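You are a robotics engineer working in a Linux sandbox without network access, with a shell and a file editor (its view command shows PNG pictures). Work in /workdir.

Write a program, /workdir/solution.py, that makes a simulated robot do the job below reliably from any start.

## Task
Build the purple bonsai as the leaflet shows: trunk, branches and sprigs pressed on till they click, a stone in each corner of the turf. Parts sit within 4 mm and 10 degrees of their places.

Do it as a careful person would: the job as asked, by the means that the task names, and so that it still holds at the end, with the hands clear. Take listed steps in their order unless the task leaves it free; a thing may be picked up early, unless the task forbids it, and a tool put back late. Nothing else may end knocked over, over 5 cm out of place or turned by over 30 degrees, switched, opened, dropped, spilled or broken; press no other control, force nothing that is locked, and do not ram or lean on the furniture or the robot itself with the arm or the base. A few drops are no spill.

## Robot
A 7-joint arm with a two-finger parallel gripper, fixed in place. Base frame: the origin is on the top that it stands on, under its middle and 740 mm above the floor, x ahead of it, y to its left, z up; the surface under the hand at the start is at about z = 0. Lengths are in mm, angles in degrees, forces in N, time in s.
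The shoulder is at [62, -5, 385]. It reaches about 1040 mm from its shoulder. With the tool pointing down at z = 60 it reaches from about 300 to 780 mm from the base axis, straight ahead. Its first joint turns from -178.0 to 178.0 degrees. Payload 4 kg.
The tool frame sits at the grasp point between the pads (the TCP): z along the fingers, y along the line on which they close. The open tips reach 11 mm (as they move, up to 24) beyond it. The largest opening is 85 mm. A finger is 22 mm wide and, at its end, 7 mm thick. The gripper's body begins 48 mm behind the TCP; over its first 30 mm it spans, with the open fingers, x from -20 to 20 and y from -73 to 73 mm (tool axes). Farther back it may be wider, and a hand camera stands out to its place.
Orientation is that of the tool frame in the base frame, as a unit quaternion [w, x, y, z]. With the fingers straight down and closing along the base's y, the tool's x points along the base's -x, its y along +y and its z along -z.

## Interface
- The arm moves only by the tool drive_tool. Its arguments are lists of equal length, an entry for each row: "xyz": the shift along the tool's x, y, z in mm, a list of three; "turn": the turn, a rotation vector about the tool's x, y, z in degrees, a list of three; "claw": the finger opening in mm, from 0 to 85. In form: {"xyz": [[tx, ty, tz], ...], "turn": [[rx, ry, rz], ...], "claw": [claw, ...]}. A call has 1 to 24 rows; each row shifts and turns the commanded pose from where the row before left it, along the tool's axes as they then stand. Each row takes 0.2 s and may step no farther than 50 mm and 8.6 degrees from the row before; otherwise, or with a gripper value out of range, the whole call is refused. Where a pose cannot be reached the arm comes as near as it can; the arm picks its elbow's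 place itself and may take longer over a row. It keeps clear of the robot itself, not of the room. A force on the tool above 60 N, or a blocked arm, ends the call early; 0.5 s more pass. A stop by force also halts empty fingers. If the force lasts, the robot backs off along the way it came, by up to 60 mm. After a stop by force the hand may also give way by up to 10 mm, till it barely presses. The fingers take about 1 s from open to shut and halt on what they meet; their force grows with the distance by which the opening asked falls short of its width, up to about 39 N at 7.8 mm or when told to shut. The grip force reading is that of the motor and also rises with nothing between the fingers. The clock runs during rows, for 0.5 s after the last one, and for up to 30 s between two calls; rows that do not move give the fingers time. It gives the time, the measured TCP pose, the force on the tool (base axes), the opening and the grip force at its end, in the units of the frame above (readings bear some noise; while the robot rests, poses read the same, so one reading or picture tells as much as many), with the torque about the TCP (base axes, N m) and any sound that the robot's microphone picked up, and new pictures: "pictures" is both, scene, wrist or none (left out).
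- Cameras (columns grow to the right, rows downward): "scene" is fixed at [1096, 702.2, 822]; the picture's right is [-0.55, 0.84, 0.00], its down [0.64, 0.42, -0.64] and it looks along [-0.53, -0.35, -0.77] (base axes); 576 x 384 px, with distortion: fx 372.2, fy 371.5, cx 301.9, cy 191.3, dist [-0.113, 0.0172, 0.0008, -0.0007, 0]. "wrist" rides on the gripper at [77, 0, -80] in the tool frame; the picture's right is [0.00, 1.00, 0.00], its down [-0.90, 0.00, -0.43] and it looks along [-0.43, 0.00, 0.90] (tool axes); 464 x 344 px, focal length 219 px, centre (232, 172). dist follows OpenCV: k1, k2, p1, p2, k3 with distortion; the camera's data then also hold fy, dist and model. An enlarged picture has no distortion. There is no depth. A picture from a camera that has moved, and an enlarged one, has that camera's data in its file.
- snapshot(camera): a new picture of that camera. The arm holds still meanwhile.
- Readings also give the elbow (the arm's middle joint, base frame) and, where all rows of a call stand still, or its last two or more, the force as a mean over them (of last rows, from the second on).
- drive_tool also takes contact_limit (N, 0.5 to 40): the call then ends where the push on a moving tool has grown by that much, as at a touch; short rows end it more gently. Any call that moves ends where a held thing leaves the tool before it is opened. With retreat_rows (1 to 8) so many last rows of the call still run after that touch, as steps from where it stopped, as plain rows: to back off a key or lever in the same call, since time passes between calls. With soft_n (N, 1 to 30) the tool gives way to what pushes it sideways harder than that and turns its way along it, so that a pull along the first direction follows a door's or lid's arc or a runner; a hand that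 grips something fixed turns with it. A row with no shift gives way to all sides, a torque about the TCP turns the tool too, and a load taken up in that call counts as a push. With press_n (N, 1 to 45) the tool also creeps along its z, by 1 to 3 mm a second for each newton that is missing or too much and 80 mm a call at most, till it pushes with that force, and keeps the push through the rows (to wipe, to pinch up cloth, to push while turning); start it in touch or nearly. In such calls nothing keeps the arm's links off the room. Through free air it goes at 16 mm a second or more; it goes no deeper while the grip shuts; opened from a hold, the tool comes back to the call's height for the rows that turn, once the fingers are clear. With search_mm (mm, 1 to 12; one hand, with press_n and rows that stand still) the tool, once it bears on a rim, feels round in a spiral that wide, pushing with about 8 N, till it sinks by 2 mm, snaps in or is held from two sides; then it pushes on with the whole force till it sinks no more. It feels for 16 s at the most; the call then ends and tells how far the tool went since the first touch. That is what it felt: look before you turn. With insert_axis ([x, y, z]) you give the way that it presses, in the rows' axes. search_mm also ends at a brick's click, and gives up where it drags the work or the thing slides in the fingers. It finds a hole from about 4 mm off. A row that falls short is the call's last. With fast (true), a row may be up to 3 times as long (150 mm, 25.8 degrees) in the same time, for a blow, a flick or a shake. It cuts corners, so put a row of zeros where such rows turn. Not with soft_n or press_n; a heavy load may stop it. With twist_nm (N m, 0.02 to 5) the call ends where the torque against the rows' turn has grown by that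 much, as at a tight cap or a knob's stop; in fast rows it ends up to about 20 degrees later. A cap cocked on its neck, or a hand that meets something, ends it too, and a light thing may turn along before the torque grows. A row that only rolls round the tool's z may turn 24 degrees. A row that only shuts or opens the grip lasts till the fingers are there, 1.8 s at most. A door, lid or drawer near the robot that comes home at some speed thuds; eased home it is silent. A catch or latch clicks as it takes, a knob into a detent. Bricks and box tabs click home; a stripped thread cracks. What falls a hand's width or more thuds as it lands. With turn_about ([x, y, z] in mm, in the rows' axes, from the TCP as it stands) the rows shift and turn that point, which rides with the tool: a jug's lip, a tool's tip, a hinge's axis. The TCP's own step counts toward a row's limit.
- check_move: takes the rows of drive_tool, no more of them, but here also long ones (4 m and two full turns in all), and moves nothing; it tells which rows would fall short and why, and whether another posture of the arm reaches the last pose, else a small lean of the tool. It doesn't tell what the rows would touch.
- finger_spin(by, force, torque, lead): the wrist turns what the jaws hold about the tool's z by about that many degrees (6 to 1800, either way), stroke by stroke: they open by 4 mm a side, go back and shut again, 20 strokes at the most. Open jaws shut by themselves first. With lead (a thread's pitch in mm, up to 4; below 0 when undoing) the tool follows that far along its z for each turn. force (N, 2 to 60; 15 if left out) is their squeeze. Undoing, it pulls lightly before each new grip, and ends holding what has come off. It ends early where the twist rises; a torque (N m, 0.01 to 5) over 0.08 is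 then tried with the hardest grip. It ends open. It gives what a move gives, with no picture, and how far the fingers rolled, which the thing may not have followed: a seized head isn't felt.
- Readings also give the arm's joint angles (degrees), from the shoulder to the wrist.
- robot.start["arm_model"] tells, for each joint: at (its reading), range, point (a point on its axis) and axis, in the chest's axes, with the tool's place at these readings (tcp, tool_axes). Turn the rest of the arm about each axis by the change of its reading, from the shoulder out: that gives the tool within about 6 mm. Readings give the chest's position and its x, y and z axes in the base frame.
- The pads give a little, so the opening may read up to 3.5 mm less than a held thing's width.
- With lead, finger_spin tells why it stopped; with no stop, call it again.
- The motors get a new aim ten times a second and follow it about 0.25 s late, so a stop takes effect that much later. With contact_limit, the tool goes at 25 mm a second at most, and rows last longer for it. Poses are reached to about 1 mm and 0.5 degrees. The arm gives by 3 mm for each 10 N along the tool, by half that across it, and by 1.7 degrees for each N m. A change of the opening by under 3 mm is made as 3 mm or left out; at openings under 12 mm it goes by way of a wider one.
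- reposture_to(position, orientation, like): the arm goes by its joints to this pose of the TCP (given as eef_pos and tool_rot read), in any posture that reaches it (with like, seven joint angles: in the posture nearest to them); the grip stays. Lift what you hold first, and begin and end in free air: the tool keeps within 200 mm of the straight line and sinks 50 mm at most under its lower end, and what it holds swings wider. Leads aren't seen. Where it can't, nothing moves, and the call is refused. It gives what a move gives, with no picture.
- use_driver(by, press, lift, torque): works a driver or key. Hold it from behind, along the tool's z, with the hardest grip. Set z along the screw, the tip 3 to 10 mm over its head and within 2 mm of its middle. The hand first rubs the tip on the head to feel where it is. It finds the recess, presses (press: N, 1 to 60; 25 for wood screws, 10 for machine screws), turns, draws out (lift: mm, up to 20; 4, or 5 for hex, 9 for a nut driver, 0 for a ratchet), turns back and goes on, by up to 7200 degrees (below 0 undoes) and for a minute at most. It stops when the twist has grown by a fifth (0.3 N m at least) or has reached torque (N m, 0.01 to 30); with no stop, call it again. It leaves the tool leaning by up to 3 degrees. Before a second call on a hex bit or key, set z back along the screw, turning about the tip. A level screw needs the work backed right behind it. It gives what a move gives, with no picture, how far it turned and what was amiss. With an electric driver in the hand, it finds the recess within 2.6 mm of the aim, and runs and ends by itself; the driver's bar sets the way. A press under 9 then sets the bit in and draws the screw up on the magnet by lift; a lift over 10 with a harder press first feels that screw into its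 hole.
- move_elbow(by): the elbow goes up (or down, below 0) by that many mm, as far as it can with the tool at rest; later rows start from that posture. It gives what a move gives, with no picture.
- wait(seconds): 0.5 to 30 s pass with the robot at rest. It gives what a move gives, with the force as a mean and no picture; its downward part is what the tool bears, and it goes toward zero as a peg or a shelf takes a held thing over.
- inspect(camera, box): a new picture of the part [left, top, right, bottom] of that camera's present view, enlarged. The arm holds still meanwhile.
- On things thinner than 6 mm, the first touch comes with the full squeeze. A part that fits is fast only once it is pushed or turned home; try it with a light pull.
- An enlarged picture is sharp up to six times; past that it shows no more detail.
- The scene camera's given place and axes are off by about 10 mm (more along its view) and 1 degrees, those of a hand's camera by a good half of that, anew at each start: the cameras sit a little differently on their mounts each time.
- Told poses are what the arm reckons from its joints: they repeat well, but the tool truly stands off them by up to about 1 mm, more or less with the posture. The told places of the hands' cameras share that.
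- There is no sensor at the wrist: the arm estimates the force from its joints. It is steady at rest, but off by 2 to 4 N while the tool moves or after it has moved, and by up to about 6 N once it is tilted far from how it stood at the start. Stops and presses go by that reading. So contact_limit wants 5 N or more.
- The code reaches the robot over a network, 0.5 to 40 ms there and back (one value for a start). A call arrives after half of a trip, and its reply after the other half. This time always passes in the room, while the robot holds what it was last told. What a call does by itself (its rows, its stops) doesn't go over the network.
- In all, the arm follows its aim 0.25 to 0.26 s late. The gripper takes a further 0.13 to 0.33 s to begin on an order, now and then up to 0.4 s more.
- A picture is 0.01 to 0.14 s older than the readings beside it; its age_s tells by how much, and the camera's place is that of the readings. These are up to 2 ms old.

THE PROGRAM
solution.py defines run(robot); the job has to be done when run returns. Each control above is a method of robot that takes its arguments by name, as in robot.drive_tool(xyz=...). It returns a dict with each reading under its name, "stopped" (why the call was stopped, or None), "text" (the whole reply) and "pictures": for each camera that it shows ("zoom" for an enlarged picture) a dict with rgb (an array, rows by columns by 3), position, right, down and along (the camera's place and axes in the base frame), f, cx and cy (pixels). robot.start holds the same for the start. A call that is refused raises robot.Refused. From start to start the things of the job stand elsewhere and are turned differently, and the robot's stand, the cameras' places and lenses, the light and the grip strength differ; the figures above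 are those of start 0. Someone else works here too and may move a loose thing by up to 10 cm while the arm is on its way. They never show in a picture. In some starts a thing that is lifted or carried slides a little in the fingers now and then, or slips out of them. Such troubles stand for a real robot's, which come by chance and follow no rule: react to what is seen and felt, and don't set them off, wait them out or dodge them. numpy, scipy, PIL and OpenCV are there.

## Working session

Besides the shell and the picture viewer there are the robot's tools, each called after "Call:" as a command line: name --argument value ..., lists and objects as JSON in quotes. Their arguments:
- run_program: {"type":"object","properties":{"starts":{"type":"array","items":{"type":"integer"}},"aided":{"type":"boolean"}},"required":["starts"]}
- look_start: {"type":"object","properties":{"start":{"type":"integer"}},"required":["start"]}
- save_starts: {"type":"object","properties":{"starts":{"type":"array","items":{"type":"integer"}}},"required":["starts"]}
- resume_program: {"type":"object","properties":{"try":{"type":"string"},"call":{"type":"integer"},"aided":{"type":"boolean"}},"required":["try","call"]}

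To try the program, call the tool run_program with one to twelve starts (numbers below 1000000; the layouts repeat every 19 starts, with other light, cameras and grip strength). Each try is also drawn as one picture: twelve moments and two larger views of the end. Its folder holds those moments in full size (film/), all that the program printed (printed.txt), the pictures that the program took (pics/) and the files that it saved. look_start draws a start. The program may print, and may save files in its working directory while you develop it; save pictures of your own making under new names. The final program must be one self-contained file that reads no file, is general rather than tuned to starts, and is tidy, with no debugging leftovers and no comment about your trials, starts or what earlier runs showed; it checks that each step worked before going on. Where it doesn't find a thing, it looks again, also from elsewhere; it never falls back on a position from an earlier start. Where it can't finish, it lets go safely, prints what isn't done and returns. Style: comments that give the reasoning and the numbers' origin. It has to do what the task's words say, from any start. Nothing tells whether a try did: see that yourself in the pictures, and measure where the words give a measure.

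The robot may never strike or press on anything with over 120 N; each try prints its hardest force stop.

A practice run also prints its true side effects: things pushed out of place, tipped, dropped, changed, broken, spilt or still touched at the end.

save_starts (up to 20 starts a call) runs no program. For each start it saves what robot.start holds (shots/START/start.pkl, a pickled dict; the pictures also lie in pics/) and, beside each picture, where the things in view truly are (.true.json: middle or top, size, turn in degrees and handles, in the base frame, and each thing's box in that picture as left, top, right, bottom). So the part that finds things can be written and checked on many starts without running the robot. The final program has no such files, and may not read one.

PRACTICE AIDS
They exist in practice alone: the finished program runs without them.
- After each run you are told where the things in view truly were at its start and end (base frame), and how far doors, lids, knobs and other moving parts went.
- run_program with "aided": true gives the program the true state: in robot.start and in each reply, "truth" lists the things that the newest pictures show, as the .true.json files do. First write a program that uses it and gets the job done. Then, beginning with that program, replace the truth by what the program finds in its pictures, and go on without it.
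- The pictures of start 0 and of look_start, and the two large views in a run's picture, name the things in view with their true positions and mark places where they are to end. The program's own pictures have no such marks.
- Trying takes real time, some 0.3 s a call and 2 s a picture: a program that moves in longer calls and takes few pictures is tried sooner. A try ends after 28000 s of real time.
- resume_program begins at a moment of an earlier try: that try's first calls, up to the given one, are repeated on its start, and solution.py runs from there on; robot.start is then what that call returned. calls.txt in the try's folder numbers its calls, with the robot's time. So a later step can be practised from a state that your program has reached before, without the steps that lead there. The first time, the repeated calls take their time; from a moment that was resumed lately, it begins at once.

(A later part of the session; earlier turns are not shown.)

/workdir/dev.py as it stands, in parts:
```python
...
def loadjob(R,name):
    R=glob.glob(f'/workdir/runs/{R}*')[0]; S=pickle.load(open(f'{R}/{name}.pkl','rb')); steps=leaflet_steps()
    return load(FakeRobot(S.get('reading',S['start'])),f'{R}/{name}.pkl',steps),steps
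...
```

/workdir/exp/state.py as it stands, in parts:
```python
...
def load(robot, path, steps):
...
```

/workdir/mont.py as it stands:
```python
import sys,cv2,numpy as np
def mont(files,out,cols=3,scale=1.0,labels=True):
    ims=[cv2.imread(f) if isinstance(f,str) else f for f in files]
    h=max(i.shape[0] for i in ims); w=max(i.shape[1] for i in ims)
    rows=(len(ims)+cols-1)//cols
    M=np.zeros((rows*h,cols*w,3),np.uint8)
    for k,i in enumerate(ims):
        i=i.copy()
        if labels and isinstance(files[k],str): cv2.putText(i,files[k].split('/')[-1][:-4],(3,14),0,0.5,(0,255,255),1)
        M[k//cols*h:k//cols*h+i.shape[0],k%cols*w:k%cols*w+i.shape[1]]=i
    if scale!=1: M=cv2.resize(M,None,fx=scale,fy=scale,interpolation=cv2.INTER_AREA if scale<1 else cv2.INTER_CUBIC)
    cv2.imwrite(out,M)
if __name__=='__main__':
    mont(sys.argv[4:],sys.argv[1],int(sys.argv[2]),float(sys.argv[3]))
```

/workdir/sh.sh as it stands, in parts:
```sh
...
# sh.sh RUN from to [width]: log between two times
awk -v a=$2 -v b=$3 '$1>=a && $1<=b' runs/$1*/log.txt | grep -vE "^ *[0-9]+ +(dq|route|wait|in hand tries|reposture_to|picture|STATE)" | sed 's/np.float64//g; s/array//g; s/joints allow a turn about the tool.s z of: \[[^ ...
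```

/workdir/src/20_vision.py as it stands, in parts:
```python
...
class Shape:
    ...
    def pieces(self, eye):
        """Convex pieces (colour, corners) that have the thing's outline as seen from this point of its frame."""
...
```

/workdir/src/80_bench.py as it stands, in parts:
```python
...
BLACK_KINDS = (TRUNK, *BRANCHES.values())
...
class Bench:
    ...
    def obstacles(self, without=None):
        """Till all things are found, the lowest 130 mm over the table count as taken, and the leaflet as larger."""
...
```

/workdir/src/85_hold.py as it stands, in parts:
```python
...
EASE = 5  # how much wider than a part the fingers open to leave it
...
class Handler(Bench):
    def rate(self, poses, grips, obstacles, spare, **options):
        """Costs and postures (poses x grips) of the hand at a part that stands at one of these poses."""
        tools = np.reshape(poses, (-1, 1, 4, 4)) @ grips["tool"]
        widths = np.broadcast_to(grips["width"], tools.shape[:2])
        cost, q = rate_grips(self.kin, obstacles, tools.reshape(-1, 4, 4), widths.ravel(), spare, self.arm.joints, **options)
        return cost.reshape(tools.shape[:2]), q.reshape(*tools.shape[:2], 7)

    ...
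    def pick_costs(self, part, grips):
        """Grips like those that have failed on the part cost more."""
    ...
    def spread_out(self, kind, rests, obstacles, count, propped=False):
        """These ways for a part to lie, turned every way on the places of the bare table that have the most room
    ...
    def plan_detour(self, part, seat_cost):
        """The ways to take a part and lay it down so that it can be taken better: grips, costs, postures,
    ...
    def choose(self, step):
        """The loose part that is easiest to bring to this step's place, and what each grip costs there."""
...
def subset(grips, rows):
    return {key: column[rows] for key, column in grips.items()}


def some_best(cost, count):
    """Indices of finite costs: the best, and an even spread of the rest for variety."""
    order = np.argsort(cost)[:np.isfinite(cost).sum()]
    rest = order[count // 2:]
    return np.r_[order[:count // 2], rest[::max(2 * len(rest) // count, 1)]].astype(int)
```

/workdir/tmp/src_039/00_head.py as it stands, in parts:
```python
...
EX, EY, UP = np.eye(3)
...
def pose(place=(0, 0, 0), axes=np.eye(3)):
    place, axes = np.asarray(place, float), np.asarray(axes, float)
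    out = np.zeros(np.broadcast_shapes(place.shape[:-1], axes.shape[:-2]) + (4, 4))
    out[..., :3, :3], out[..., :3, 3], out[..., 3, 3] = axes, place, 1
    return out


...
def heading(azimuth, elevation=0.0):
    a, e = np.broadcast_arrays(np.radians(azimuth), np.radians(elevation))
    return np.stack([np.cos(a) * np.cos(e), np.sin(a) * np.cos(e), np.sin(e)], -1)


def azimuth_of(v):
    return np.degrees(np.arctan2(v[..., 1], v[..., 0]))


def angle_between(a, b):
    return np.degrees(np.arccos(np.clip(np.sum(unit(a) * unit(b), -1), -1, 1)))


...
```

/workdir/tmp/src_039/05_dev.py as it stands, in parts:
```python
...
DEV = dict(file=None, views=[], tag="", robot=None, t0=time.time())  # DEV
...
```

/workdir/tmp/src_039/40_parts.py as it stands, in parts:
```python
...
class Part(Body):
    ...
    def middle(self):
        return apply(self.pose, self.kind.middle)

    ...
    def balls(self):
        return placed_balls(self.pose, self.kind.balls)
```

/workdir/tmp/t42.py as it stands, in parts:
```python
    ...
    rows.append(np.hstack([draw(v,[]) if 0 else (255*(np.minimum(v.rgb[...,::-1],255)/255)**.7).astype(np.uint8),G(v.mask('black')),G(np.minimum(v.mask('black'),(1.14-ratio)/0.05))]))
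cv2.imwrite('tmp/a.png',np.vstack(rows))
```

```bash
cd /workdir; for s in 12 15; do echo "--- $s"; grep "TROUBLE\|FORCED\|=====\|PLAN" runs/044_start$s/log.txt | sed 's/np.str_//g; s/np.True_/1/g; s/np.False_/0/g' | cut -c1-110 | head -64; done
```

```text
--- 12
   0 PLAN {'stone 1': (('lineup'), False), 'long branch': (('approach'), False), 'forked branch': (('approach'
  90 ===== stone 1
 132 FORCED DROP stone 1 False
 148 ===== stone 2
 202 ===== stone 3
 242 ===== stone 4
 292 TROUBLE the stone 4 is not in its place
 332 ===== trunk
 518 ===== long branch
 613 TROUBLE the arm was stopped on its way (the held thing left the tool; the commanded pose is now the measu
 643 TROUBLE the long branch has been moved
 723 FORCED DROP long branch False
 753 TROUBLE the long branch is not in its place
 915 TROUBLE the long branch does not come to lie in a useful way
1070 TROUBLE the long branch does not come to lie in a useful way
1238 TROUBLE the long branch does not come to lie in a useful way
1238 ===== short branch
1356 ===== forked branch
1434 TROUBLE the arm was stopped on its way (the held thing left the tool; the commanded pose is now the measu
1537 FORCED DROP forked branch False
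1559 TROUBLE the forked branch is not in its place
1586 TROUBLE the fingers did not get round the forked branch
1633 TROUBLE the forked branch is not where it was
1819 ===== sprig 1 on the forked branch
1868 ===== sprig 2 on the forked branch
1922 ===== sprig 3 on the forked branch
1973 ===== sprig 1 on the trunk
2032 ===== sprig 1 on the short branch
2093 ===== sprig 2 on the short branch
2137 FORCED DROP sprig 2 on the short branch False
2163 ===== sprig 3 on the short branch
2202 FORCED DROP sprig 3 on the short branch False
2216 TROUBLE the sprig 3 on the short branch is not in its place
2243 TROUBLE the sprig is not where it was
2352 TROUBLE the arm did not arrive
2527 TROUBLE the arm did not arrive
2687 TROUBLE the arm did not arrive
2818 TROUBLE the arm did not arrive
2911 ===== long branch
3156 TROUBLE the long branch does not come to lie in a useful way
3325 TROUBLE the long branch does not come to lie in a useful way
3491 TROUBLE the long branch does not come to lie in a useful way
3665 TROUBLE the long branch does not come to lie in a useful way
3831 TROUBLE the long branch does not come to lie in a useful way
4003 TROUBLE the long branch does not come to lie in a useful way
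4003 ===== sprig 3 on the short branch
4058 TROUBLE the arm did not arrive
4197 TROUBLE the arm did not arrive
4321 TROUBLE the arm did not arrive
4478 TROUBLE the arm was stopped on its way (the held thing left the tool; the commanded pose is now the measu
4532 TROUBLE the arm did not arrive
4726 TROUBLE the arm did not arrive
4817 ===== long branch
5056 TROUBLE the long branch does not come to lie in a useful way
--- 15
   0 PLAN {'trunk': (('side'), True), 'long branch': (('approach'), False), 'sprig 1 on the forked branch': ((
 103 ===== stone 1
 156 ===== stone 2
 207 ===== stone 3
 258 ===== stone 4
 310 ===== trunk
 442 FORCED DROP trunk True
 445 TROUBLE the trunk has slipped out of the fingers
 483 TROUBLE the trunk has been moved
 552 ===== long branch
 643 FORCED DROP long branch False
 675 TROUBLE the long branch is not in its place
 835 TROUBLE the long branch does not come to lie in a useful way
1002 TROUBLE the long branch does not come to lie in a useful way
1161 TROUBLE the long branch does not come to lie in a useful way
1321 TROUBLE the long branch does not come to lie in a useful way
1496 TROUBLE the long branch does not come to lie in a useful way
1496 ===== short branch
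1631 ===== forked branch
1725 ===== sprig 1 on the forked branch
1767 FORCED DROP sprig 1 on the forked branch False
1795 TROUBLE the sprig 1 on the forked branch is not in its place
1823 TROUBLE the sprig is not where it was
1961 ===== sprig 2 on the forked branch
2012 ===== sprig 3 on the forked branch
2068 ===== sprig 1 on the trunk
2113 FORCED DROP sprig 1 on the trunk False
2143 ===== sprig 1 on the short branch
2238 ===== sprig 2 on the short branch
2279 FORCED DROP sprig 2 on the short branch False
2306 ===== sprig 3 on the short branch
2402 FORCED DROP sprig 3 on the short branch False
2497 ===== long branch
2679 TROUBLE the long branch does not come to lie in a useful way
2754 TROUBLE the long branch has slipped out of the fingers
2937 TROUBLE the long branch does not come to lie in a useful way
3112 TROUBLE the long branch does not come to lie in a useful way
3269 TROUBLE the long branch does not come to lie in a useful way
3423 TROUBLE the long branch does not come to lie in a useful way
3517 ===== long branch
3685 TROUBLE the long branch does not come to lie in a useful way
3845 TROUBLE the long branch does not come to lie in a useful way
4004 TROUBLE the long branch does not come to lie in a useful way
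4174 TROUBLE the long branch does not come to lie in a useful way
4248 TROUBLE the long branch has slipped out of the fingers
4369 TROUBLE the long branch has slipped out of the fingers
```

```bash
cd /workdir && awk '$1>=552 && $1<=1010' runs/044_start15/log.txt | grep "ranks\|stock\|located\|pick \|detour\|grip [0-9]\|bring\|laid down\|TROUBLE\|FORCED\|check\|in hand \[" | sed 's/np.float64//g' | cut -c1-170; grep -n "def rests" -B2 -A22 src/40_parts.py
```

```text
 552 ranks [9.5]
 563 stock [('long ', 871, 246, 51, 2)] 13
 563 located match 0.83 485
 563 pick 73 seat 41 both 4 best 9.5
 566 detour 5.5 67 87
 569 grip 1 cost 5.5 width 21.0 z in part [ 0.5 -0.5 -0.7] at [-12.4  12.4  32.5] z [ 0.6 -0.4 -0.7]
 589 in hand [-1.  -0.1 -0.1] [-1.7 -1.4 -1. ] match 0.56 82
 590 bring [5.1 6.5 6.5 6.7] 41 False
 607 laid down at [ 0.5 -0.8  0.6] [386.7 409.7   1.1] [-0.1 -0.1  1. ] tilt 6
 611 ranks [6.]
 618 stock [('sprig', 381, 468, 21, 90), ('long ', 340, 388, 33, 7)] 13
 618 located match 0.76 488
 618 pick 63 seat 41 both 12 best 1.8
 623 grip 140 cost 1.8 width 21.0 z in part [-0.3  0.  -1. ] at [ 4.8 -0.  32.8] z [ 0.3  0.1 -0.9]
 632 in hand [ 0.4  0.6 -1.1] [-0.2 -0.3 -0.4] match 0.59 419
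 633 bring [0.9] 0 False
 643 FORCED DROP long branch False
 656 check [-0.4  0.3 -1.3] [-0.3  0.3  0.2] match 0.07 0.56 presence -0.19 base [-0.4  0.3 -0. ]
 664 check [-0.2 -0.1 -0.5] [-0.7 -0.4  0.2] match 0.06 0.59 presence -0.32 base [-0.3  0.3 -0.1]
 675 check [-0.2 -0.2 -0.5] [-0.4  0.1  0.1] match 0.06 0.61 presence -0.33 base [-0.3  0.1 -0.1]
 675 TROUBLE the long branch is not in its place
 675 ranks [2.]
 685 stock [('long ', 761, 267, 35, 145)] 13
 686 located match 0.79 193
 686 pick 20 seat 41 both 0 best inf
 690 detour 28.1 67 119
 697 grip 7 cost 28.1 width 21.0 z in part [-0.9  0.   0.5] at [19.8  0.   3.6] z [ 0.5  0.2 -0.9]
 706 in hand [ 0.1  0.4 -1.5] [-0.  -0.6 -0.2] match 0.77 321
 706 bring [27.2 27.5 27.7 27.9] 13 False
 723 laid down at [0.1 0.4 1.3] [528.3  84.2  26.1] [ 0.5  0.3 -0.8] tilt 143
 728 ranks [24.3]
 737 stock [('long ', 582, 112, 24, 144)] 13
 737 located match 0.65 365
 737 pick 8 seat 41 both 0 best inf
 742 detour 27.3 89 119
 746 grip 0 cost 27.3 width 21.0 z in part [-0.9  0.   0.5] at [19.8  0.   3.6] z [-0.4 -0.1 -0.9]
 754 in hand [ 0.8 -0.3 -1.2] [ 0.2 -0.2  0.1] match 0.72 320
 754 bring [26.6 27.2 27.4 27.6] 2 False
 758 laid down at [0.1 0.6 2.7] [528.3  84.2  26.1] [ 0.5  0.3 -0.8] tilt 143
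 761 ranks [36.3]
 767 stock [('long ', 581, 113, 24, 144)] 13
 768 located match 0.64 369
 768 pick 8 seat 41 both 0 best inf
 773 detour 27.3 86 121
 776 grip 0 cost 27.3 width 21.0 z in part [-0.9  0.   0.5] at [19.8  0.   3.6] z [-0.4 -0.1 -0.9]
 784 in hand [ 0.6 -0.3 -1.6] [ 0.3 -0.4  0.3] match 0.74 324
 784 bring [26.9 27.4 27.4 27.9] 2 False
 789 laid down at [0.5 0.7 2.6] [528.3  84.2  26.1] [ 0.5  0.3 -0.8] tilt 143
 793 ranks [56.3]
 803 stock [('long ', 581, 113, 24, 145)] 13
 803 located match 0.67 415
 803 pick 8 seat 41 both 0 best inf
 810 detour 27.4 89 139
 818 grip 0 cost 27.4 width 21.0 z in part [-0.9  0.   0.5] at [19.8  0.   3.6] z [-0.4 -0.1 -0.9]
 826 in hand [ 0.9 -0.2 -1.7] [ 0.3 -0.1  0.3] match 0.72 323
 826 bring [26.9 27.3 27.8 28. ] 3 False
 831 laid down at [-0.4  0.4  2.5] [528.3  84.2  26.1] [ 0.5  0.3 -0.8] tilt 143
 835 TROUBLE the long branch does not come to lie in a useful way
 836 ranks [84.3]
 847 stock [('long ', 581, 112, 24, 145)] 13
 847 located match 0.68 417
 847 pick 8 seat 41 both 0 best inf
 853 detour 27.4 76 141
 861 grip 0 cost 27.4 width 21.0 z in part [-0.9  0.   0.5] at [19.8  0.   3.6] z [-0.4 -0.1 -0.9]
 870 in hand [ 0.5 -0.4 -1.3] [ 0.4 -0.   0.3] match 0.75 321
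 870 bring [26.6 27.2 27.4 27.7] 3 False
 876 laid down at [0.3 0.3 2.5] [528.3  84.2  26.1] [ 0.5  0.3 -0.8] tilt 143
 880 ranks [120.3]
 888 stock [('long ', 581, 112, 24, 144)] 13
 888 located match 0.63 368
 888 pick 8 seat 41 both 0 best inf
 895 detour 27.3 85 139
 900 grip 0 cost 27.3 width 21.0 z in part [-0.9  0.   0.5] at [19.8  0.   3.6] z [-0.4 -0.1 -0.9]
 908 in hand [ 0.3 -0.1 -1.5] [ 0.2 -0.3 -0.1] match 0.75 327
 909 bring [27.1 27.3 27.4 27.8] 2 False
 913 laid down at [0.  0.3 2.6] [528.3  84.2  26.1] [ 0.5  0.3 -0.8] tilt 143
 917 ranks [164.3]
 926 stock [('long ', 581, 113, 24, 144)] 13
 927 located match 0.64 422
 927 pick 8 seat 41 both 0 best inf
 932 detour 27.4 80 145
 940 grip 0 cost 27.4 width 21.0 z in part [-0.9  0.   0.5] at [19.8  0.   3.6] z [-0.4 -0.1 -0.9]
 949 in hand [ 0.8 -0.3 -1.4] [ 0.3 -0.1  0.1] match 0.70 324
 950 bring [26.7 27.4 27.4 27.8] 3 False
 955 laid down at [-0.4 -0.1  2.4] [528.3  84.2  26.1] [ 0.5  0.3 -0.8] tilt 143
 960 ranks [216.3]
 971 stock [('long ', 580, 113, 24, 145)] 13
 971 located match 0.66 423
 971 pick 8 seat 41 both 0 best inf
 978 detour 27.4 82 144
 985 grip 0 cost 27.4 width 21.0 z in part [-0.9  0.   0.5] at [19.8  0.   3.6] z [-0.4 -0.1 -0.9]
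 993 in hand [ 0.7  0.  -1.5] [ 0.2 -0.2  0. ] match 0.77 324
 993 bring [27.  27.3 27.4 27.7] 3 False
 998 laid down at [-0.5  0.6  2.6] [528.3  84.2  26.1] [ 0.5  0.3 -0.8] tilt 143
1002 TROUBLE the long branch does not come to lie in a useful way
1003 ranks [276.3]
94-
95-    @cached_property
96:    def rests(self):
97-        """The poses in which it lies on a level top at z = 0, its middle over the origin. They are the faces of its
98-        hull that have the centre of mass well inside. A sprig lies on its crown's side."""
99-        if self is STONE:
100-            return np.eye(4)[None]
101-        if self is SPRIG:
102-            return pose([-30, 0, 21.5], rot(90 * EY) @ axis_turns(UP, np.array([0, 35, 145, 180, 215, 325])))
103-        corners = np.vstack([corners for _, corners in self.shape.pieces(np.array([1e4, 0, 0]))])
104-        centre = np.average(self.balls[:, :3], 0, self.balls[:, 3] ** 2)
105-        faces_down = []
106-        for plane in ConvexHull(corners).equations:
107-            T = pose(axes=frame_zy(-plane[:3], unit([0.31, 0.83, 0.47])).T)
108-            points = apply(T, corners - centre)
109-            feet = points[points[:, 2] < points[:, 2].min() + 0.5, :2]
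110-            inside = -ConvexHull(feet, qhull_options="QJ").equations[:, 2].max() if len(feet) > 3 else 0
111-            if inside > 7 and -points[:, 2].min() < 42:  # with less it rolls off the socket's round edge
112-                faces_down.append((inside, shifted(T, np.r_[-apply(T, self.middle)[:2], -apply(T, corners)[:, 2].min()])))
113-        rests = []
114-        for _, T in sorted(faces_down, key=lambda face: -face[0]):
115-            if all(angle_between(T[2, :3], other[2, :3]) > 20 for other in rests):
116-                rests.append(T)
117-        return np.array(rests)
118-
```

```bash
cd /workdir && sed -n '/^def rate_grips/,$p' src/50_plan.py; sed -n 1,46p src/40_parts.py; sed -n 87,94p src/40_parts.py; grep "STATE trouble" runs/044_start15/log.txt | head -4
```

```text
def rate_grips(kin, obstacles, tools, widths, spare, near, least=1.2, way=UP, upward=False):
    """The cost of taking or leaving a thing with the hand at each of these poses, and the postures there."""
    clear = np.full(len(tools), 8.0)
    for width in np.unique(widths):
        for back, up, opening in ([(0, 0, width)] + [(share, 0, width + spare) for share in (0, 0.3, 0.65, 1)]
                                  + [(0, u, width) for u in (15, LIFT)]):
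            rows = np.nonzero((widths == width) & (clear > least))[0]
            moved = shifted(way_back(tools[rows], upward, back), up * way)
            over_table = apply(moved, hand_corners(opening))[..., 2].min(1, initial=99) > least
            clear[rows[~over_table]] = least
            if over_table.any():
                rows = rows[over_table]
                astray = 0.04 * norm((moved[over_table] - tools[rows])[:, :3, 3])  # the farther from the part, the less is known
                clear[rows] = np.minimum(clear[rows], obstacles.hand_gap(moved[over_table], opening, 8) - astray)
    cost, q = np.full(len(tools), np.inf), np.zeros((len(tools), 7))
    rows = clear > least
    if rows.any():
        at = tools[rows]
        cost[rows], q[rows] = best_postures(kin, obstacles, [at, way_back(at, upward), shifted(at, LIFT * way)], near)
    return cost + 4 * short_of(clear, 7) ** 2, q


def loose_grips(kin, obstacles, part, count=1500):
    """Random pinches on a part's holds, among those that the arm can reach and that keep the hand off the table.
    Near the end of its reach few will do, and only fingers that point away from the shoulder."""
    way = part.middle - kin.shoulder
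    far = np.clip((norm(way) - 800) / 200, 0, 1)
    random, kind, many = np.random.default_rng(part.failures), part.kind, int((20 + 50 * far) * count)
    holds = kind.holds[random.integers(len(kind.holds), size=many)]
    widths = 2 * holds[:, 3]
    fingers = heading(azimuth_of(way) + random.uniform(-1, 1, many) * (180 - 135 * far),
                      -np.degrees(np.arcsin(random.uniform(0.15, 1, many))))
    axes = frame_zy(fingers, np.cross(UP, fingers) + 1e-6) @ axis_turns(UP, random.normal(0, 25, many) + random.choice((0, 180), many))
    upright = fingers[:, 2] < -0.9
    axes[upright] = axes[upright] @ axis_turns(UP, random.uniform(0, 360, upright.sum()))
    depth = random.uniform(3.5, 10, many)  # of the pad past the hold's middle
    offsets = np.column_stack([random.uniform(-5, 5, many), 0 * depth, depth - tip_depth(widths)])
    tools = pose(apply(part.pose, holds[:, :3]), axes) @ pose(offsets)
    rows = np.nonzero((kin.slack(kin.postures(tools, (0, -40, 40))) > 3).any(1))[0][:4 * count]
    for width in np.unique(widths):
        some = rows[widths[rows] == width]
        rows = np.setdiff1d(rows, some[obstacles.block_gap(apply(tools[some], hand_corners(width + kind.spare))) < 1])
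    rows = rows[:count]
    weight_arm = norm(holds[rows, :3] - kind.middle) / 60  # far from its middle a part hangs askew
    return kind.pinches(inv(part.pose) @ tools[rows], widths[rows], 1.5 + weight_arm + short_of(depth[rows], 7))


def waypoints(kin, start, goal):
    """Clouds of postures that may lead round what is in the way: raised ones near the direct way, then farther
    from it, and last with the upper arm upright, where the hand is over everything and can turn at will."""
    random = np.random.default_rng(0)
    for count, scatter in ((50, 10), (200, 30)):
        share = np.r_[np.zeros(count // 4), np.ones(count // 4), random.random(count // 2)]
        cloud = start + share[:, None] * (goal - start)
        cloud += random.normal(0, scatter, cloud.shape) * (0.15 + 4 * share * (1 - share))[:, None]
        tools = kin.forward(cloud) @ pose(np.outer(random.uniform(0, 80, len(cloud)), -UP))
        raised = kin.refine(shifted(tools, np.outer(random.uniform(0, 10 * scatter + 130, len(cloud)), UP)), cloud, 4)[0]
        # With a straight wrist, only the shoulder lifts the hand calmly.
        cloud[:, 1] -= np.sign(cloud[:, 1]) * random.uniform(0, scatter + 15, len(cloud))
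        yield np.vstack([raised, cloud[::2]])
    cloud = start + block((0, 0.5, 1), (0, 0.5, 1), [0])[:, [0, 2, 2, 2, 1, 1, 1]] * (goal - start)
    cloud[:, 1:4] = 0, 0, 80
    yield np.vstack([cloud, raised[:count // 2:5]])


def find_route(kin, obstacles, start, goal, opening, load=None, allowed=None):
    """Postures to go through, joint by joint, or None. Tries the shortest ways through a cloud of postures
    and checks only those. `allowed` says where the tool may be."""

    def gaps(q):
        tools = kin.forward(q)
        found = np.minimum(obstacles.hand_gap(tools, opening, 25), obstacles.arm_gap(kin, q))
        found = found if load is None else np.minimum(found, obstacles.load_gap(tools, load))
        return (found if allowed is None else np.where(allowed(tools[:, :3, 3]), found, -1)), tools[:, :3, 3]

    end_gaps, ends = gaps(np.array([start, goal]))

    def free(q):
        """20 mm to spare, except near an end that is itself closer than that to something."""
        found, places = gaps(q)
        return found > np.minimum(20, (end_gaps - 1.5 + 0.12 * norm(places[:, None] - ends)).min(1))

    def way_is_free(a, b):
        steps = int(np.abs(b - a) @ JOINT_WEIGHT / 1.8) + 3
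        return free(np.linspace(a, b, steps)).all()

    if way_is_free(start, goal):
        return [goal]
    for cloud in waypoints(kin, start, goal):
        nodes = np.vstack([start, goal, cloud[free(cloud) & (kin.slack(cloud) > 4)]])
        length = norm((nodes[:, None] - nodes) * JOINT_WEIGHT) + 12
        length[0, 1] = length[1, 0] = 0  # no link
        known = set()
        for _ in range(max(2 * len(cloud), 150)):
            before = dijkstra(length, indices=1, return_predecessors=True)[1]
            if before[0] < 0:
                break
            route = [0]
            while route[-1] != 1:
                route.append(before[route[-1]])
            for a, b in zip(route, route[1:]):
                if (a, b) not in known and not way_is_free(nodes[a], nodes[b]):
                    length[a, b] = length[b, a] = 0
                    break
                known.add((a, b))
            else:
                return list(nodes[route[1:]])
    return None


PIN_LENGTH, PEG_LENGTH = 11.5, 13.0
ALL_ROUND = np.arange(0, 360, 15.0)


def drum_balls(x, y, low, high, radius):
    """Balls (x, y, z, radius) that fill an upright cylinder, for collision checks."""
    r = min(radius, (high - low) / 2, max(0.42 * radius, 4.0))
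    levels = np.linspace(low + r, high - r, int((high - low - 2 * r) / r) + 2)
    count = int(np.ceil(2 * np.pi * (radius - r) / r)) if radius - r > 2 else 0
    if count == 0:
        return np.array([[x, y, z, radius] for z in np.clip(levels, low + radius / 2, high - radius / 2)])
    middles = np.vstack([ring([x, y, z], radius - r, count) for z in levels] + [[x, y, low + r], [x, y, high - r]])
    return np.column_stack([middles, np.full(len(middles), r)])


def chain_balls(chain, spacing=4.0):
    chain = np.asarray(chain, float)
    along = np.r_[0, np.cumsum(norm(np.diff(chain[:, :3], axis=0)))]
    at = np.linspace(0, along[-1], int(along[-1] / spacing) + 2)
    return np.column_stack([np.interp(at, along, column) for column in chain.T])


def loop_balls(corners, radius, spacing):
    return chain_balls([(*corner, radius) for corner in (*corners, corners[0])], spacing)


def placed_balls(T, balls):
    return np.column_stack([apply(T, balls[:, :3]), balls[:, 3]])


def grips_on(middle, axis, width, cost, depths=(6, 13)):
    """Ways to pinch a cylinder: the closing line turned round its axis, the fingers leant about that line (at 0
    they point against the axis), their tips so deep past the middle. A slanting pad reaches deeper with its corner,
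    so its tip may stay short. Rows of (tool pose, width, cost)."""
    axis = unit(axis)
    first = frame_zy(-axis, EY if abs(axis[1]) < 0.9 else EX)
    grips = []
    for lean in np.arange(-120, 121, 15.0):  # no hand gets at a part's place from below
        across, along = abs(np.sin(np.radians(lean))), abs(np.cos(np.radians(lean)))
        for depth in depths:
            least = depth == min(depths)
            depth -= 9 * along * least * (across > 0.6)
            grips += [(pose(middle, rot(axis * turn) @ first @ rot([0, lean, 0])) @ pose([0, 0, depth - tip_depth(width)]),
                       width, cost + 0.4 * least) for turn in ALL_ROUND]
    return grips

        for width in np.unique(widths[free]):
            rows = free & (widths == width)
            gaps = [gap_to_balls(tools[rows], width, self.balls, slice(2, None), most=5) + 1]
            gaps += [gap_to_balls(tools[rows] @ pose([0, 0, -back]), width + self.spare, self.balls, most=5)
                     for back in (0, 15, 30, 50)]
            free[rows] = np.min(gaps, 0) > 2.5
        return dict(tool=tools[free], width=widths[free], cost=(costs + 0.2 * np.maximum(knotty, 0))[free])

 445 STATE trouble0 t 576.5
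 483 STATE trouble1 t 626.0
 675 STATE trouble2 t 868.4
 835 STATE trouble3 t 1078.6
```

```bash
cd /workdir && cat > tmp/t50.py <<'EOF'
import sys; sys.path.insert(0,'/workdir')
from dev import *
job,steps=loadjob('044_start15','trouble3')
for k in BLACK_KINDS:
    print(k.name,[ (r[2,:3].round(2).tolist(),round(float(angle_between(r[:3,2],UP)))) for r in k.rests])
step=steps[5]; part,seat_cost=job.choose(step); kind=part.kind
print('part up in own frame',part.pose[2,:3].round(2),part.middle.round())
for f in (1,5):
    part.failures=f
    grips,total,q,rests,onward=job.plan_detour(part,seat_cost)
    held=DEV['held']; ob=job.obstacles(part)
    cost=job.pick_costs(part,grips)[0]+grips['cost']
    print('picks',len(cost),np.sort(cost)[[0,10,-1]].round(1))
    R,risk=job.spread_out(kind,kind.rests,ob,12,True)
    tot=job.rate(R,held,ob,EASE)[0]+cost
    fin=some_best(seat_cost,80)
    on=(job.rate(R,subset(kind.grips,fin),ob,kind.spare)[0]+seat_cost[fin]).min(1)
    ups=R[:,2,:3].round(2); U,inv_=np.unique(ups+0.0,axis=0,return_inverse=True); inv_=inv_.ravel()
    for c,u in enumerate(U):
        m=inv_==c; print(u,'n',m.sum(),'to rest %.1f'%(tot[m].min(1)+risk[m]).min(),'feasible',np.isfinite(tot[m]).sum(),'onward %.1f'%on[m].min(),np.isfinite(on[m]).sum(),'both %.1f'%(tot[m].min(1)+on[m]).min())
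EOF
python tmp/t50.py
```

```text
trunk [([-0.6, -0.75, 0.27], 74), ([0.54, -0.78, 0.31], 72), ([-0.14, 0.99, 0.01], 89)]
long branch [([0.58, -0.11, -0.8], 143), ([-0.22, 0.76, 0.61], 52), ([-0.25, -0.68, 0.69], 47)]
short branch [([0.66, 0.05, -0.75], 138), ([-0.26, -0.74, 0.62], 52), ([-0.25, 0.72, 0.65], 50)]
forked branch [([-0.28, -0.8, 0.54], 58), ([-0.3, 0.78, 0.55], 57), ([0.79, 0.01, -0.61], 128), ([0.7, -0.71, -0.01], 91)]
part up in own frame [ 0.58 -0.11 -0.8 ] [582. 113.  26.]
picks 89 [0.7 3.2 7.9]
[-0.25 -0.68  0.69] n 69 to rest inf feasible 0 onward 4.8 67 both inf
[-0.22  0.76  0.61] n 65 to rest inf feasible 0 onward 4.9 57 both inf
[-0.11  0.    0.99] n 93 to rest inf feasible 0 onward 1.7 52 both inf
[ 0.58 -0.11 -0.8 ] n 74 to rest 1.1 feasible 3156 onward inf 0 both inf
picks 82 [0.7 3.3 7.9]
[-0.25 -0.68  0.69] n 69 to rest inf feasible 0 onward 4.8 67 both inf
[-0.22  0.76  0.61] n 65 to rest inf feasible 0 onward 4.9 57 both inf
[-0.11  0.    0.99] n 93 to rest inf feasible 0 onward 1.7 52 both inf
[ 0.58 -0.11 -0.8 ] n 74 to rest 1.1 feasible 3214 onward inf 0 both inf
```

```bash
cd /workdir && cat > tmp/t51.py <<'EOF'
import sys; sys.path.insert(0,'/workdir')
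from dev import *
import cv2
rows=[]
for k in BLACK_KINDS:
    corners=np.vstack([c for _,c in k.shape.pieces(np.array([1e4,0,0]))]); centre=np.average(k.balls[:,:3],0,k.balls[:,3]**2)
    n=6000; z=np.linspace(-1,1,n+2)[1:-1]; ups=heading(137.508*np.arange(n),np.degrees(np.arcsin(z)))
    h=-((corners-centre)@ups.T).min(0)
    nb=cKDTree(ups).query(ups,19)[1]; end=nb[np.arange(n),h[nb].argmin(1)]
    for _ in range(8): end=end[end]
    E,c=np.unique(end,return_counts=True)
    print(k.name,'centre',centre.round(1),[(ups[e].round(2).tolist(),round(float(h[e]),1),round(100*m/n)) for e,m in zip(E,c) if m>40])
    az,el=np.meshgrid(np.linspace(-180,180,480),np.linspace(90,-90,240)); idx=cKDTree(ups).query(heading(az.ravel(),el.ravel()))[1].reshape(az.shape)
    col=np.random.default_rng(1).uniform(90,255,(n,3)); im=(col[end[idx]]*(0.6+0.4*((h[idx]//3)%2))[...,None]).astype(np.uint8).copy()
    for r in k.rests:
        u=r[2,:3]; cv2.circle(im,(int((azimuth_of(u)+180)/360*480),int((90-np.degrees(np.arcsin(u[2])))/180*240)),4,(0,0,0),-1)
    cv2.putText(im,k.name,(5,15),0,0.5,(0,0,0)); rows.append(im)
cv2.imwrite('tmp/a.png',np.vstack([np.hstack(rows[:2]),np.hstack(rows[2:])]))
EOF
python tmp/t51.py; python - <<'EOF'
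import json,glob
for s in range(19):
    T=json.load(open(glob.glob(f'/workdir/shots/{s}/**/*scene*.true.json',recursive=True)[0])); T=T['things'] if isinstance(T,dict) else T
    print(s,[(t['name'].split()[0],t['tilt']) for t in T if 'branch' in t['name'] or 'trunk' in t['name']])
EOF
```

```text
trunk centre [-0.   3.9 61. ] [([0.92, 0.17, -0.36], 47.4, 1), ([0.83, -0.46, -0.32], 42.0, 6), ([-0.12, 0.99, 0.01], 20.3, 41), ([-0.61, -0.74, 0.27], 29.1, 24), ([0.53, -0.78, 0.33], 31.5, 20), ([-0.25, -0.91, 0.34], 32.4, 1), ([0.13, -0.92, 0.36], 33.0, 3), ([-0.08, -0.93, 0.37], 33.2, 1), ([-0.87, 0.24, 0.43], 41.3, 1), ([-0.02, 0.01, 1.0], 61.5, 1)]
long branch centre [30.2 -0.3 27.6] [([0.6, -0.13, -0.79], 22.2, 23), ([0.55, -0.79, -0.28], 26.0, 4), ([0.47, -0.88, -0.04], 24.5, 6), ([0.48, 0.88, -0.0], 25.0, 10), ([0.25, -0.94, 0.25], 24.6, 3), ([-0.22, 0.77, 0.6], 18.6, 23), ([-0.24, -0.69, 0.68], 19.3, 21), ([-0.27, 0.43, 0.86], 20.8, 3), ([-0.27, -0.26, 0.93], 21.3, 1), ([-0.26, 0.16, 0.95], 21.4, 2), ([-0.28, -0.11, 0.95], 21.2, 1), ([-0.28, 0.01, 0.96], 21.0, 3)]
short branch centre [23.4 -0.2 26. ] [([0.68, 0.05, -0.73], 22.1, 24), ([0.65, -0.73, -0.2], 25.2, 5), ([0.59, 0.81, -0.01], 23.8, 10), ([0.56, -0.83, -0.0], 23.7, 5), ([-0.27, -0.72, 0.64], 18.9, 22), ([-0.25, 0.7, 0.67], 19.0, 21), ([-0.29, -0.45, 0.84], 20.7, 4), ([-0.28, 0.25, 0.93], 21.3, 3), ([-0.29, 0.05, 0.95], 21.0, 6)]
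forked branch centre [17.2 -0.7 26.8] [([0.81, -0.0, -0.59], 21.0, 20), ([0.82, 0.43, -0.38], 22.5, 1), ([0.83, -0.42, -0.35], 23.5, 1), ([0.76, -0.63, -0.14], 23.4, 3), ([0.72, -0.69, -0.01], 23.2, 3), ([0.62, 0.79, 0.02], 21.1, 8), ([0.61, -0.79, 0.06], 23.2, 3), ([0.51, 0.85, 0.1], 21.3, 2), ([0.4, 0.9, 0.19], 21.8, 2), ([0.4, -0.89, 0.22], 23.6, 3), ([0.2, -0.91, 0.35], 23.3, 2), ([0.16, 0.92, 0.36], 21.4, 2), ([-0.27, -0.81, 0.53], 19.2, 23), ([-0.28, 0.79, 0.54], 18.1, 21), ([-0.38, 0.27, 0.89], 21.8, 2), ([-0.39, -0.11, 0.92], 22.2, 1), ([-0.38, 0.11, 0.92], 22.0, 4)]
0 [('wrapped', 91), ('long', 2), ('short', 17), ('forked', 70)]
1 [('wrapped', 84), ('long', 2), ('short', 53), ('forked', 43)]
2 [('wrapped', 83), ('long', 2), ('short', 1), ('forked', 58)]
3 [('wrapped', 89), ('long', 2), ('short', 6), ('forked', 42)]
4 [('wrapped', 96), ('long', 2), ('short', 17), ('forked', 58)]
5 [('wrapped', 88), ('long', 2), ('short', 6), ('forked', 57)]
6 [('wrapped', 83), ('long', 2), ('short', 6), ('forked', 27)]
7 [('wrapped', 82), ('long', 7), ('short', 45), ('forked', 70)]
8 [('wrapped', 88), ('long', 2), ('short', 53), ('forked', 70)]
9 [('wrapped', 95), ('long', 2), ('short', 6), ('forked', 61)]
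10 [('wrapped', 92), ('long', 7), ('short', 50), ('forked', 57)]
11 [('wrapped', 89), ('long', 2), ('short', 6), ('forked', 58)]
12 [('wrapped', 89), ('long', 2), ('short', 63), ('forked', 58)]
13 [('wrapped', 90), ('long', 2), ('short', 50), ('forked', 58)]
14 [('wrapped', 88), ('long', 7), ('short', 49), ('forked', 9)]
15 [('wrapped', 90), ('long', 2), ('short', 6), ('forked', 62)]
16 [('wrapped', 95), ('long', 2), ('short', 6), ('forked', 29)]
17 [('wrapped', 83), ('long', 7), ('short', 28), ('forked', 70)]
18 [('wrapped', 89), ('long', 2), ('short', 32), ('forked', 45)]
```

View /workdir/tmp/a.png

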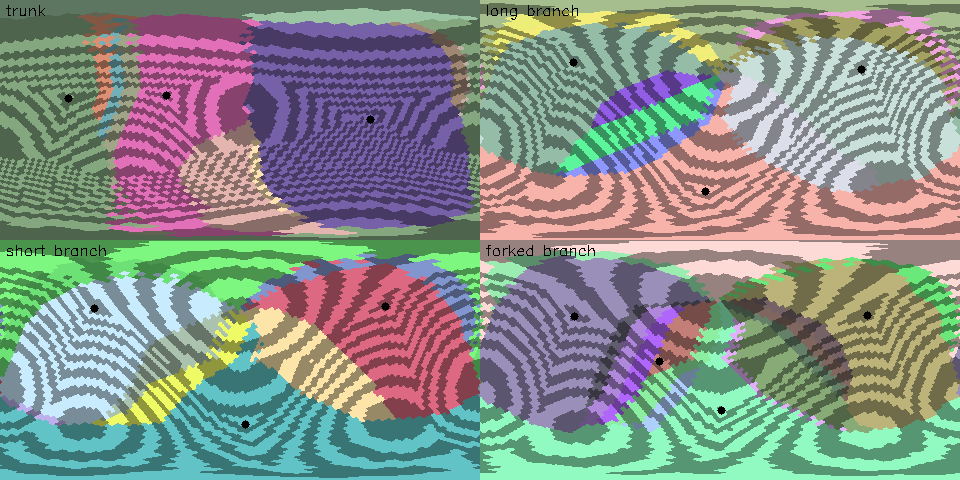

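```bash
cd /workdir && awk '$1>=2200 && $1<=2690' runs/044_start12/log.txt | grep "ranks\|stock\|located\|tree \[\|bring\|laid down\|TROUBLE\|FORCED\|check\|picture.*\(after\|tree\|search\|locate\)\|reposture.*F\[.*[0-9][0-9]\.[0-9].*\] w\|heard" | sed 's/np.float64//g' | cut -c1-200 | head -70
```

```text
2202 FORCED DROP sprig 3 on the short branch False
2212 picture 293 after f462
2216 picture 294 after f463
2216 check [ 0.3 -0.   0.7] [-0.  -0.1 -0.2] match 0.74 0.56 presence -0.06 base [ 0.3 -0.1 -0. ]
2216 TROUBLE the sprig 3 on the short branch is not in its place
2217 ranks [1.5]
2219 picture 295 locate f425
2223 picture 296 locate f425
2223 stock [] 5
2229 picture 297 locate f425
2229 stock [] 5
2232 picture 298 search f355
2237 picture 299 search f355
2240 picture 300 search f355
2243 stock [('sprig', 417, 88, 21, 90), ('long ', 360, 132, 25, 144)] 4
2243 TROUBLE the sprig is not where it was
2286 stock [('sprig', 52, 333, 21, 90), ('sprig', 365, 411, 21, 90), ('sprig', 419, 88, 21, 90), ('long ', 360, 132, 24, 144)] 4
2297 picture 311 tree f326
2306 picture 312 tree f326
2314 picture 313 tree f327
2314 tree []
2314 ranks [ 8.1  7.1 20.7]
2317 picture 314 locate f426
2322 picture 315 locate f426
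2322 stock [('sprig', 364, 411, 21, 90)] 4
2322 located match 0.96 53
2338 bring [1.1 1.3 1.7 2.1] 34 0.21623661972636743
2350 reposture_to {} -> t2965 [432.5, 217.5, 319.4] F[-0.2, 4.7, 28.8] w32.8 heard: snap
2352 TROUBLE the arm did not arrive
2356 bring [41.5 42.1 42.1 47.2] 186 False
2383 laid down at [-0.1 -0.   4.2] [727.4 109.9  21.5] [-0.9 -0.5  0. ] tilt 90
2446 stock [('sprig', 52, 332, 21, 90), ('sprig', 689, 97, 21, 90), ('sprig', 417, 88, 21, 90), ('long ', 362, 131, 26, 139)] 4
2457 picture 329 tree f326
2466 picture 330 tree f326
2474 picture 331 tree f326
2474 tree []
2474 ranks [ 8.1  3.8 21.8]
2476 picture 332 locate f426
2479 picture 333 locate f426
2479 stock [('sprig', 690, 97, 21, 90)] 4
2479 located match 0.87 55
2492 bring [2.7 4.2 6.6 7.7] 34 0.18751606364166318
2517 bring [3.  3.1 5.6 5.6] 35 0.7521410239955424
2525 reposture_to {} -> t3170 [431.2, 209.3, 305.0] F[1.2, -4.7, 18.3] w32.0 
2527 TROUBLE the arm did not arrive
2530 bring [45.1 46.9 47.  47.1] 43 False
2562 laid down at [ 0.6  0.8 -0.9] [861.6  16.    2. ] [-0.  0.  1.] tilt 0
2623 stock [('sprig', 52, 332, 21, 90), ('sprig', 848, 27, 21, 90), ('sprig', 418, 88, 21, 90), ('long ', 360, 132, 24, 143)] 4
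2634 picture 348 tree f326
2642 picture 349 tree f326
2649 picture 350 tree f327
2649 tree []
2650 ranks [ 8.2  6.6 21.2]
2652 picture 351 locate f426
2656 picture 352 locate f427
2656 stock [('sprig', 850, 27, 21, 90)] 4
2656 located match 0.97 34
2672 bring [3.3 4.8 7.5 7.7] 34 0.1568631037696847
2686 reposture_to {} -> t3361 [426.7, 217.8, 315.4] F[-4.8, 4.8, 34.4] w34.0 
2687 TROUBLE the arm did not arrive
```

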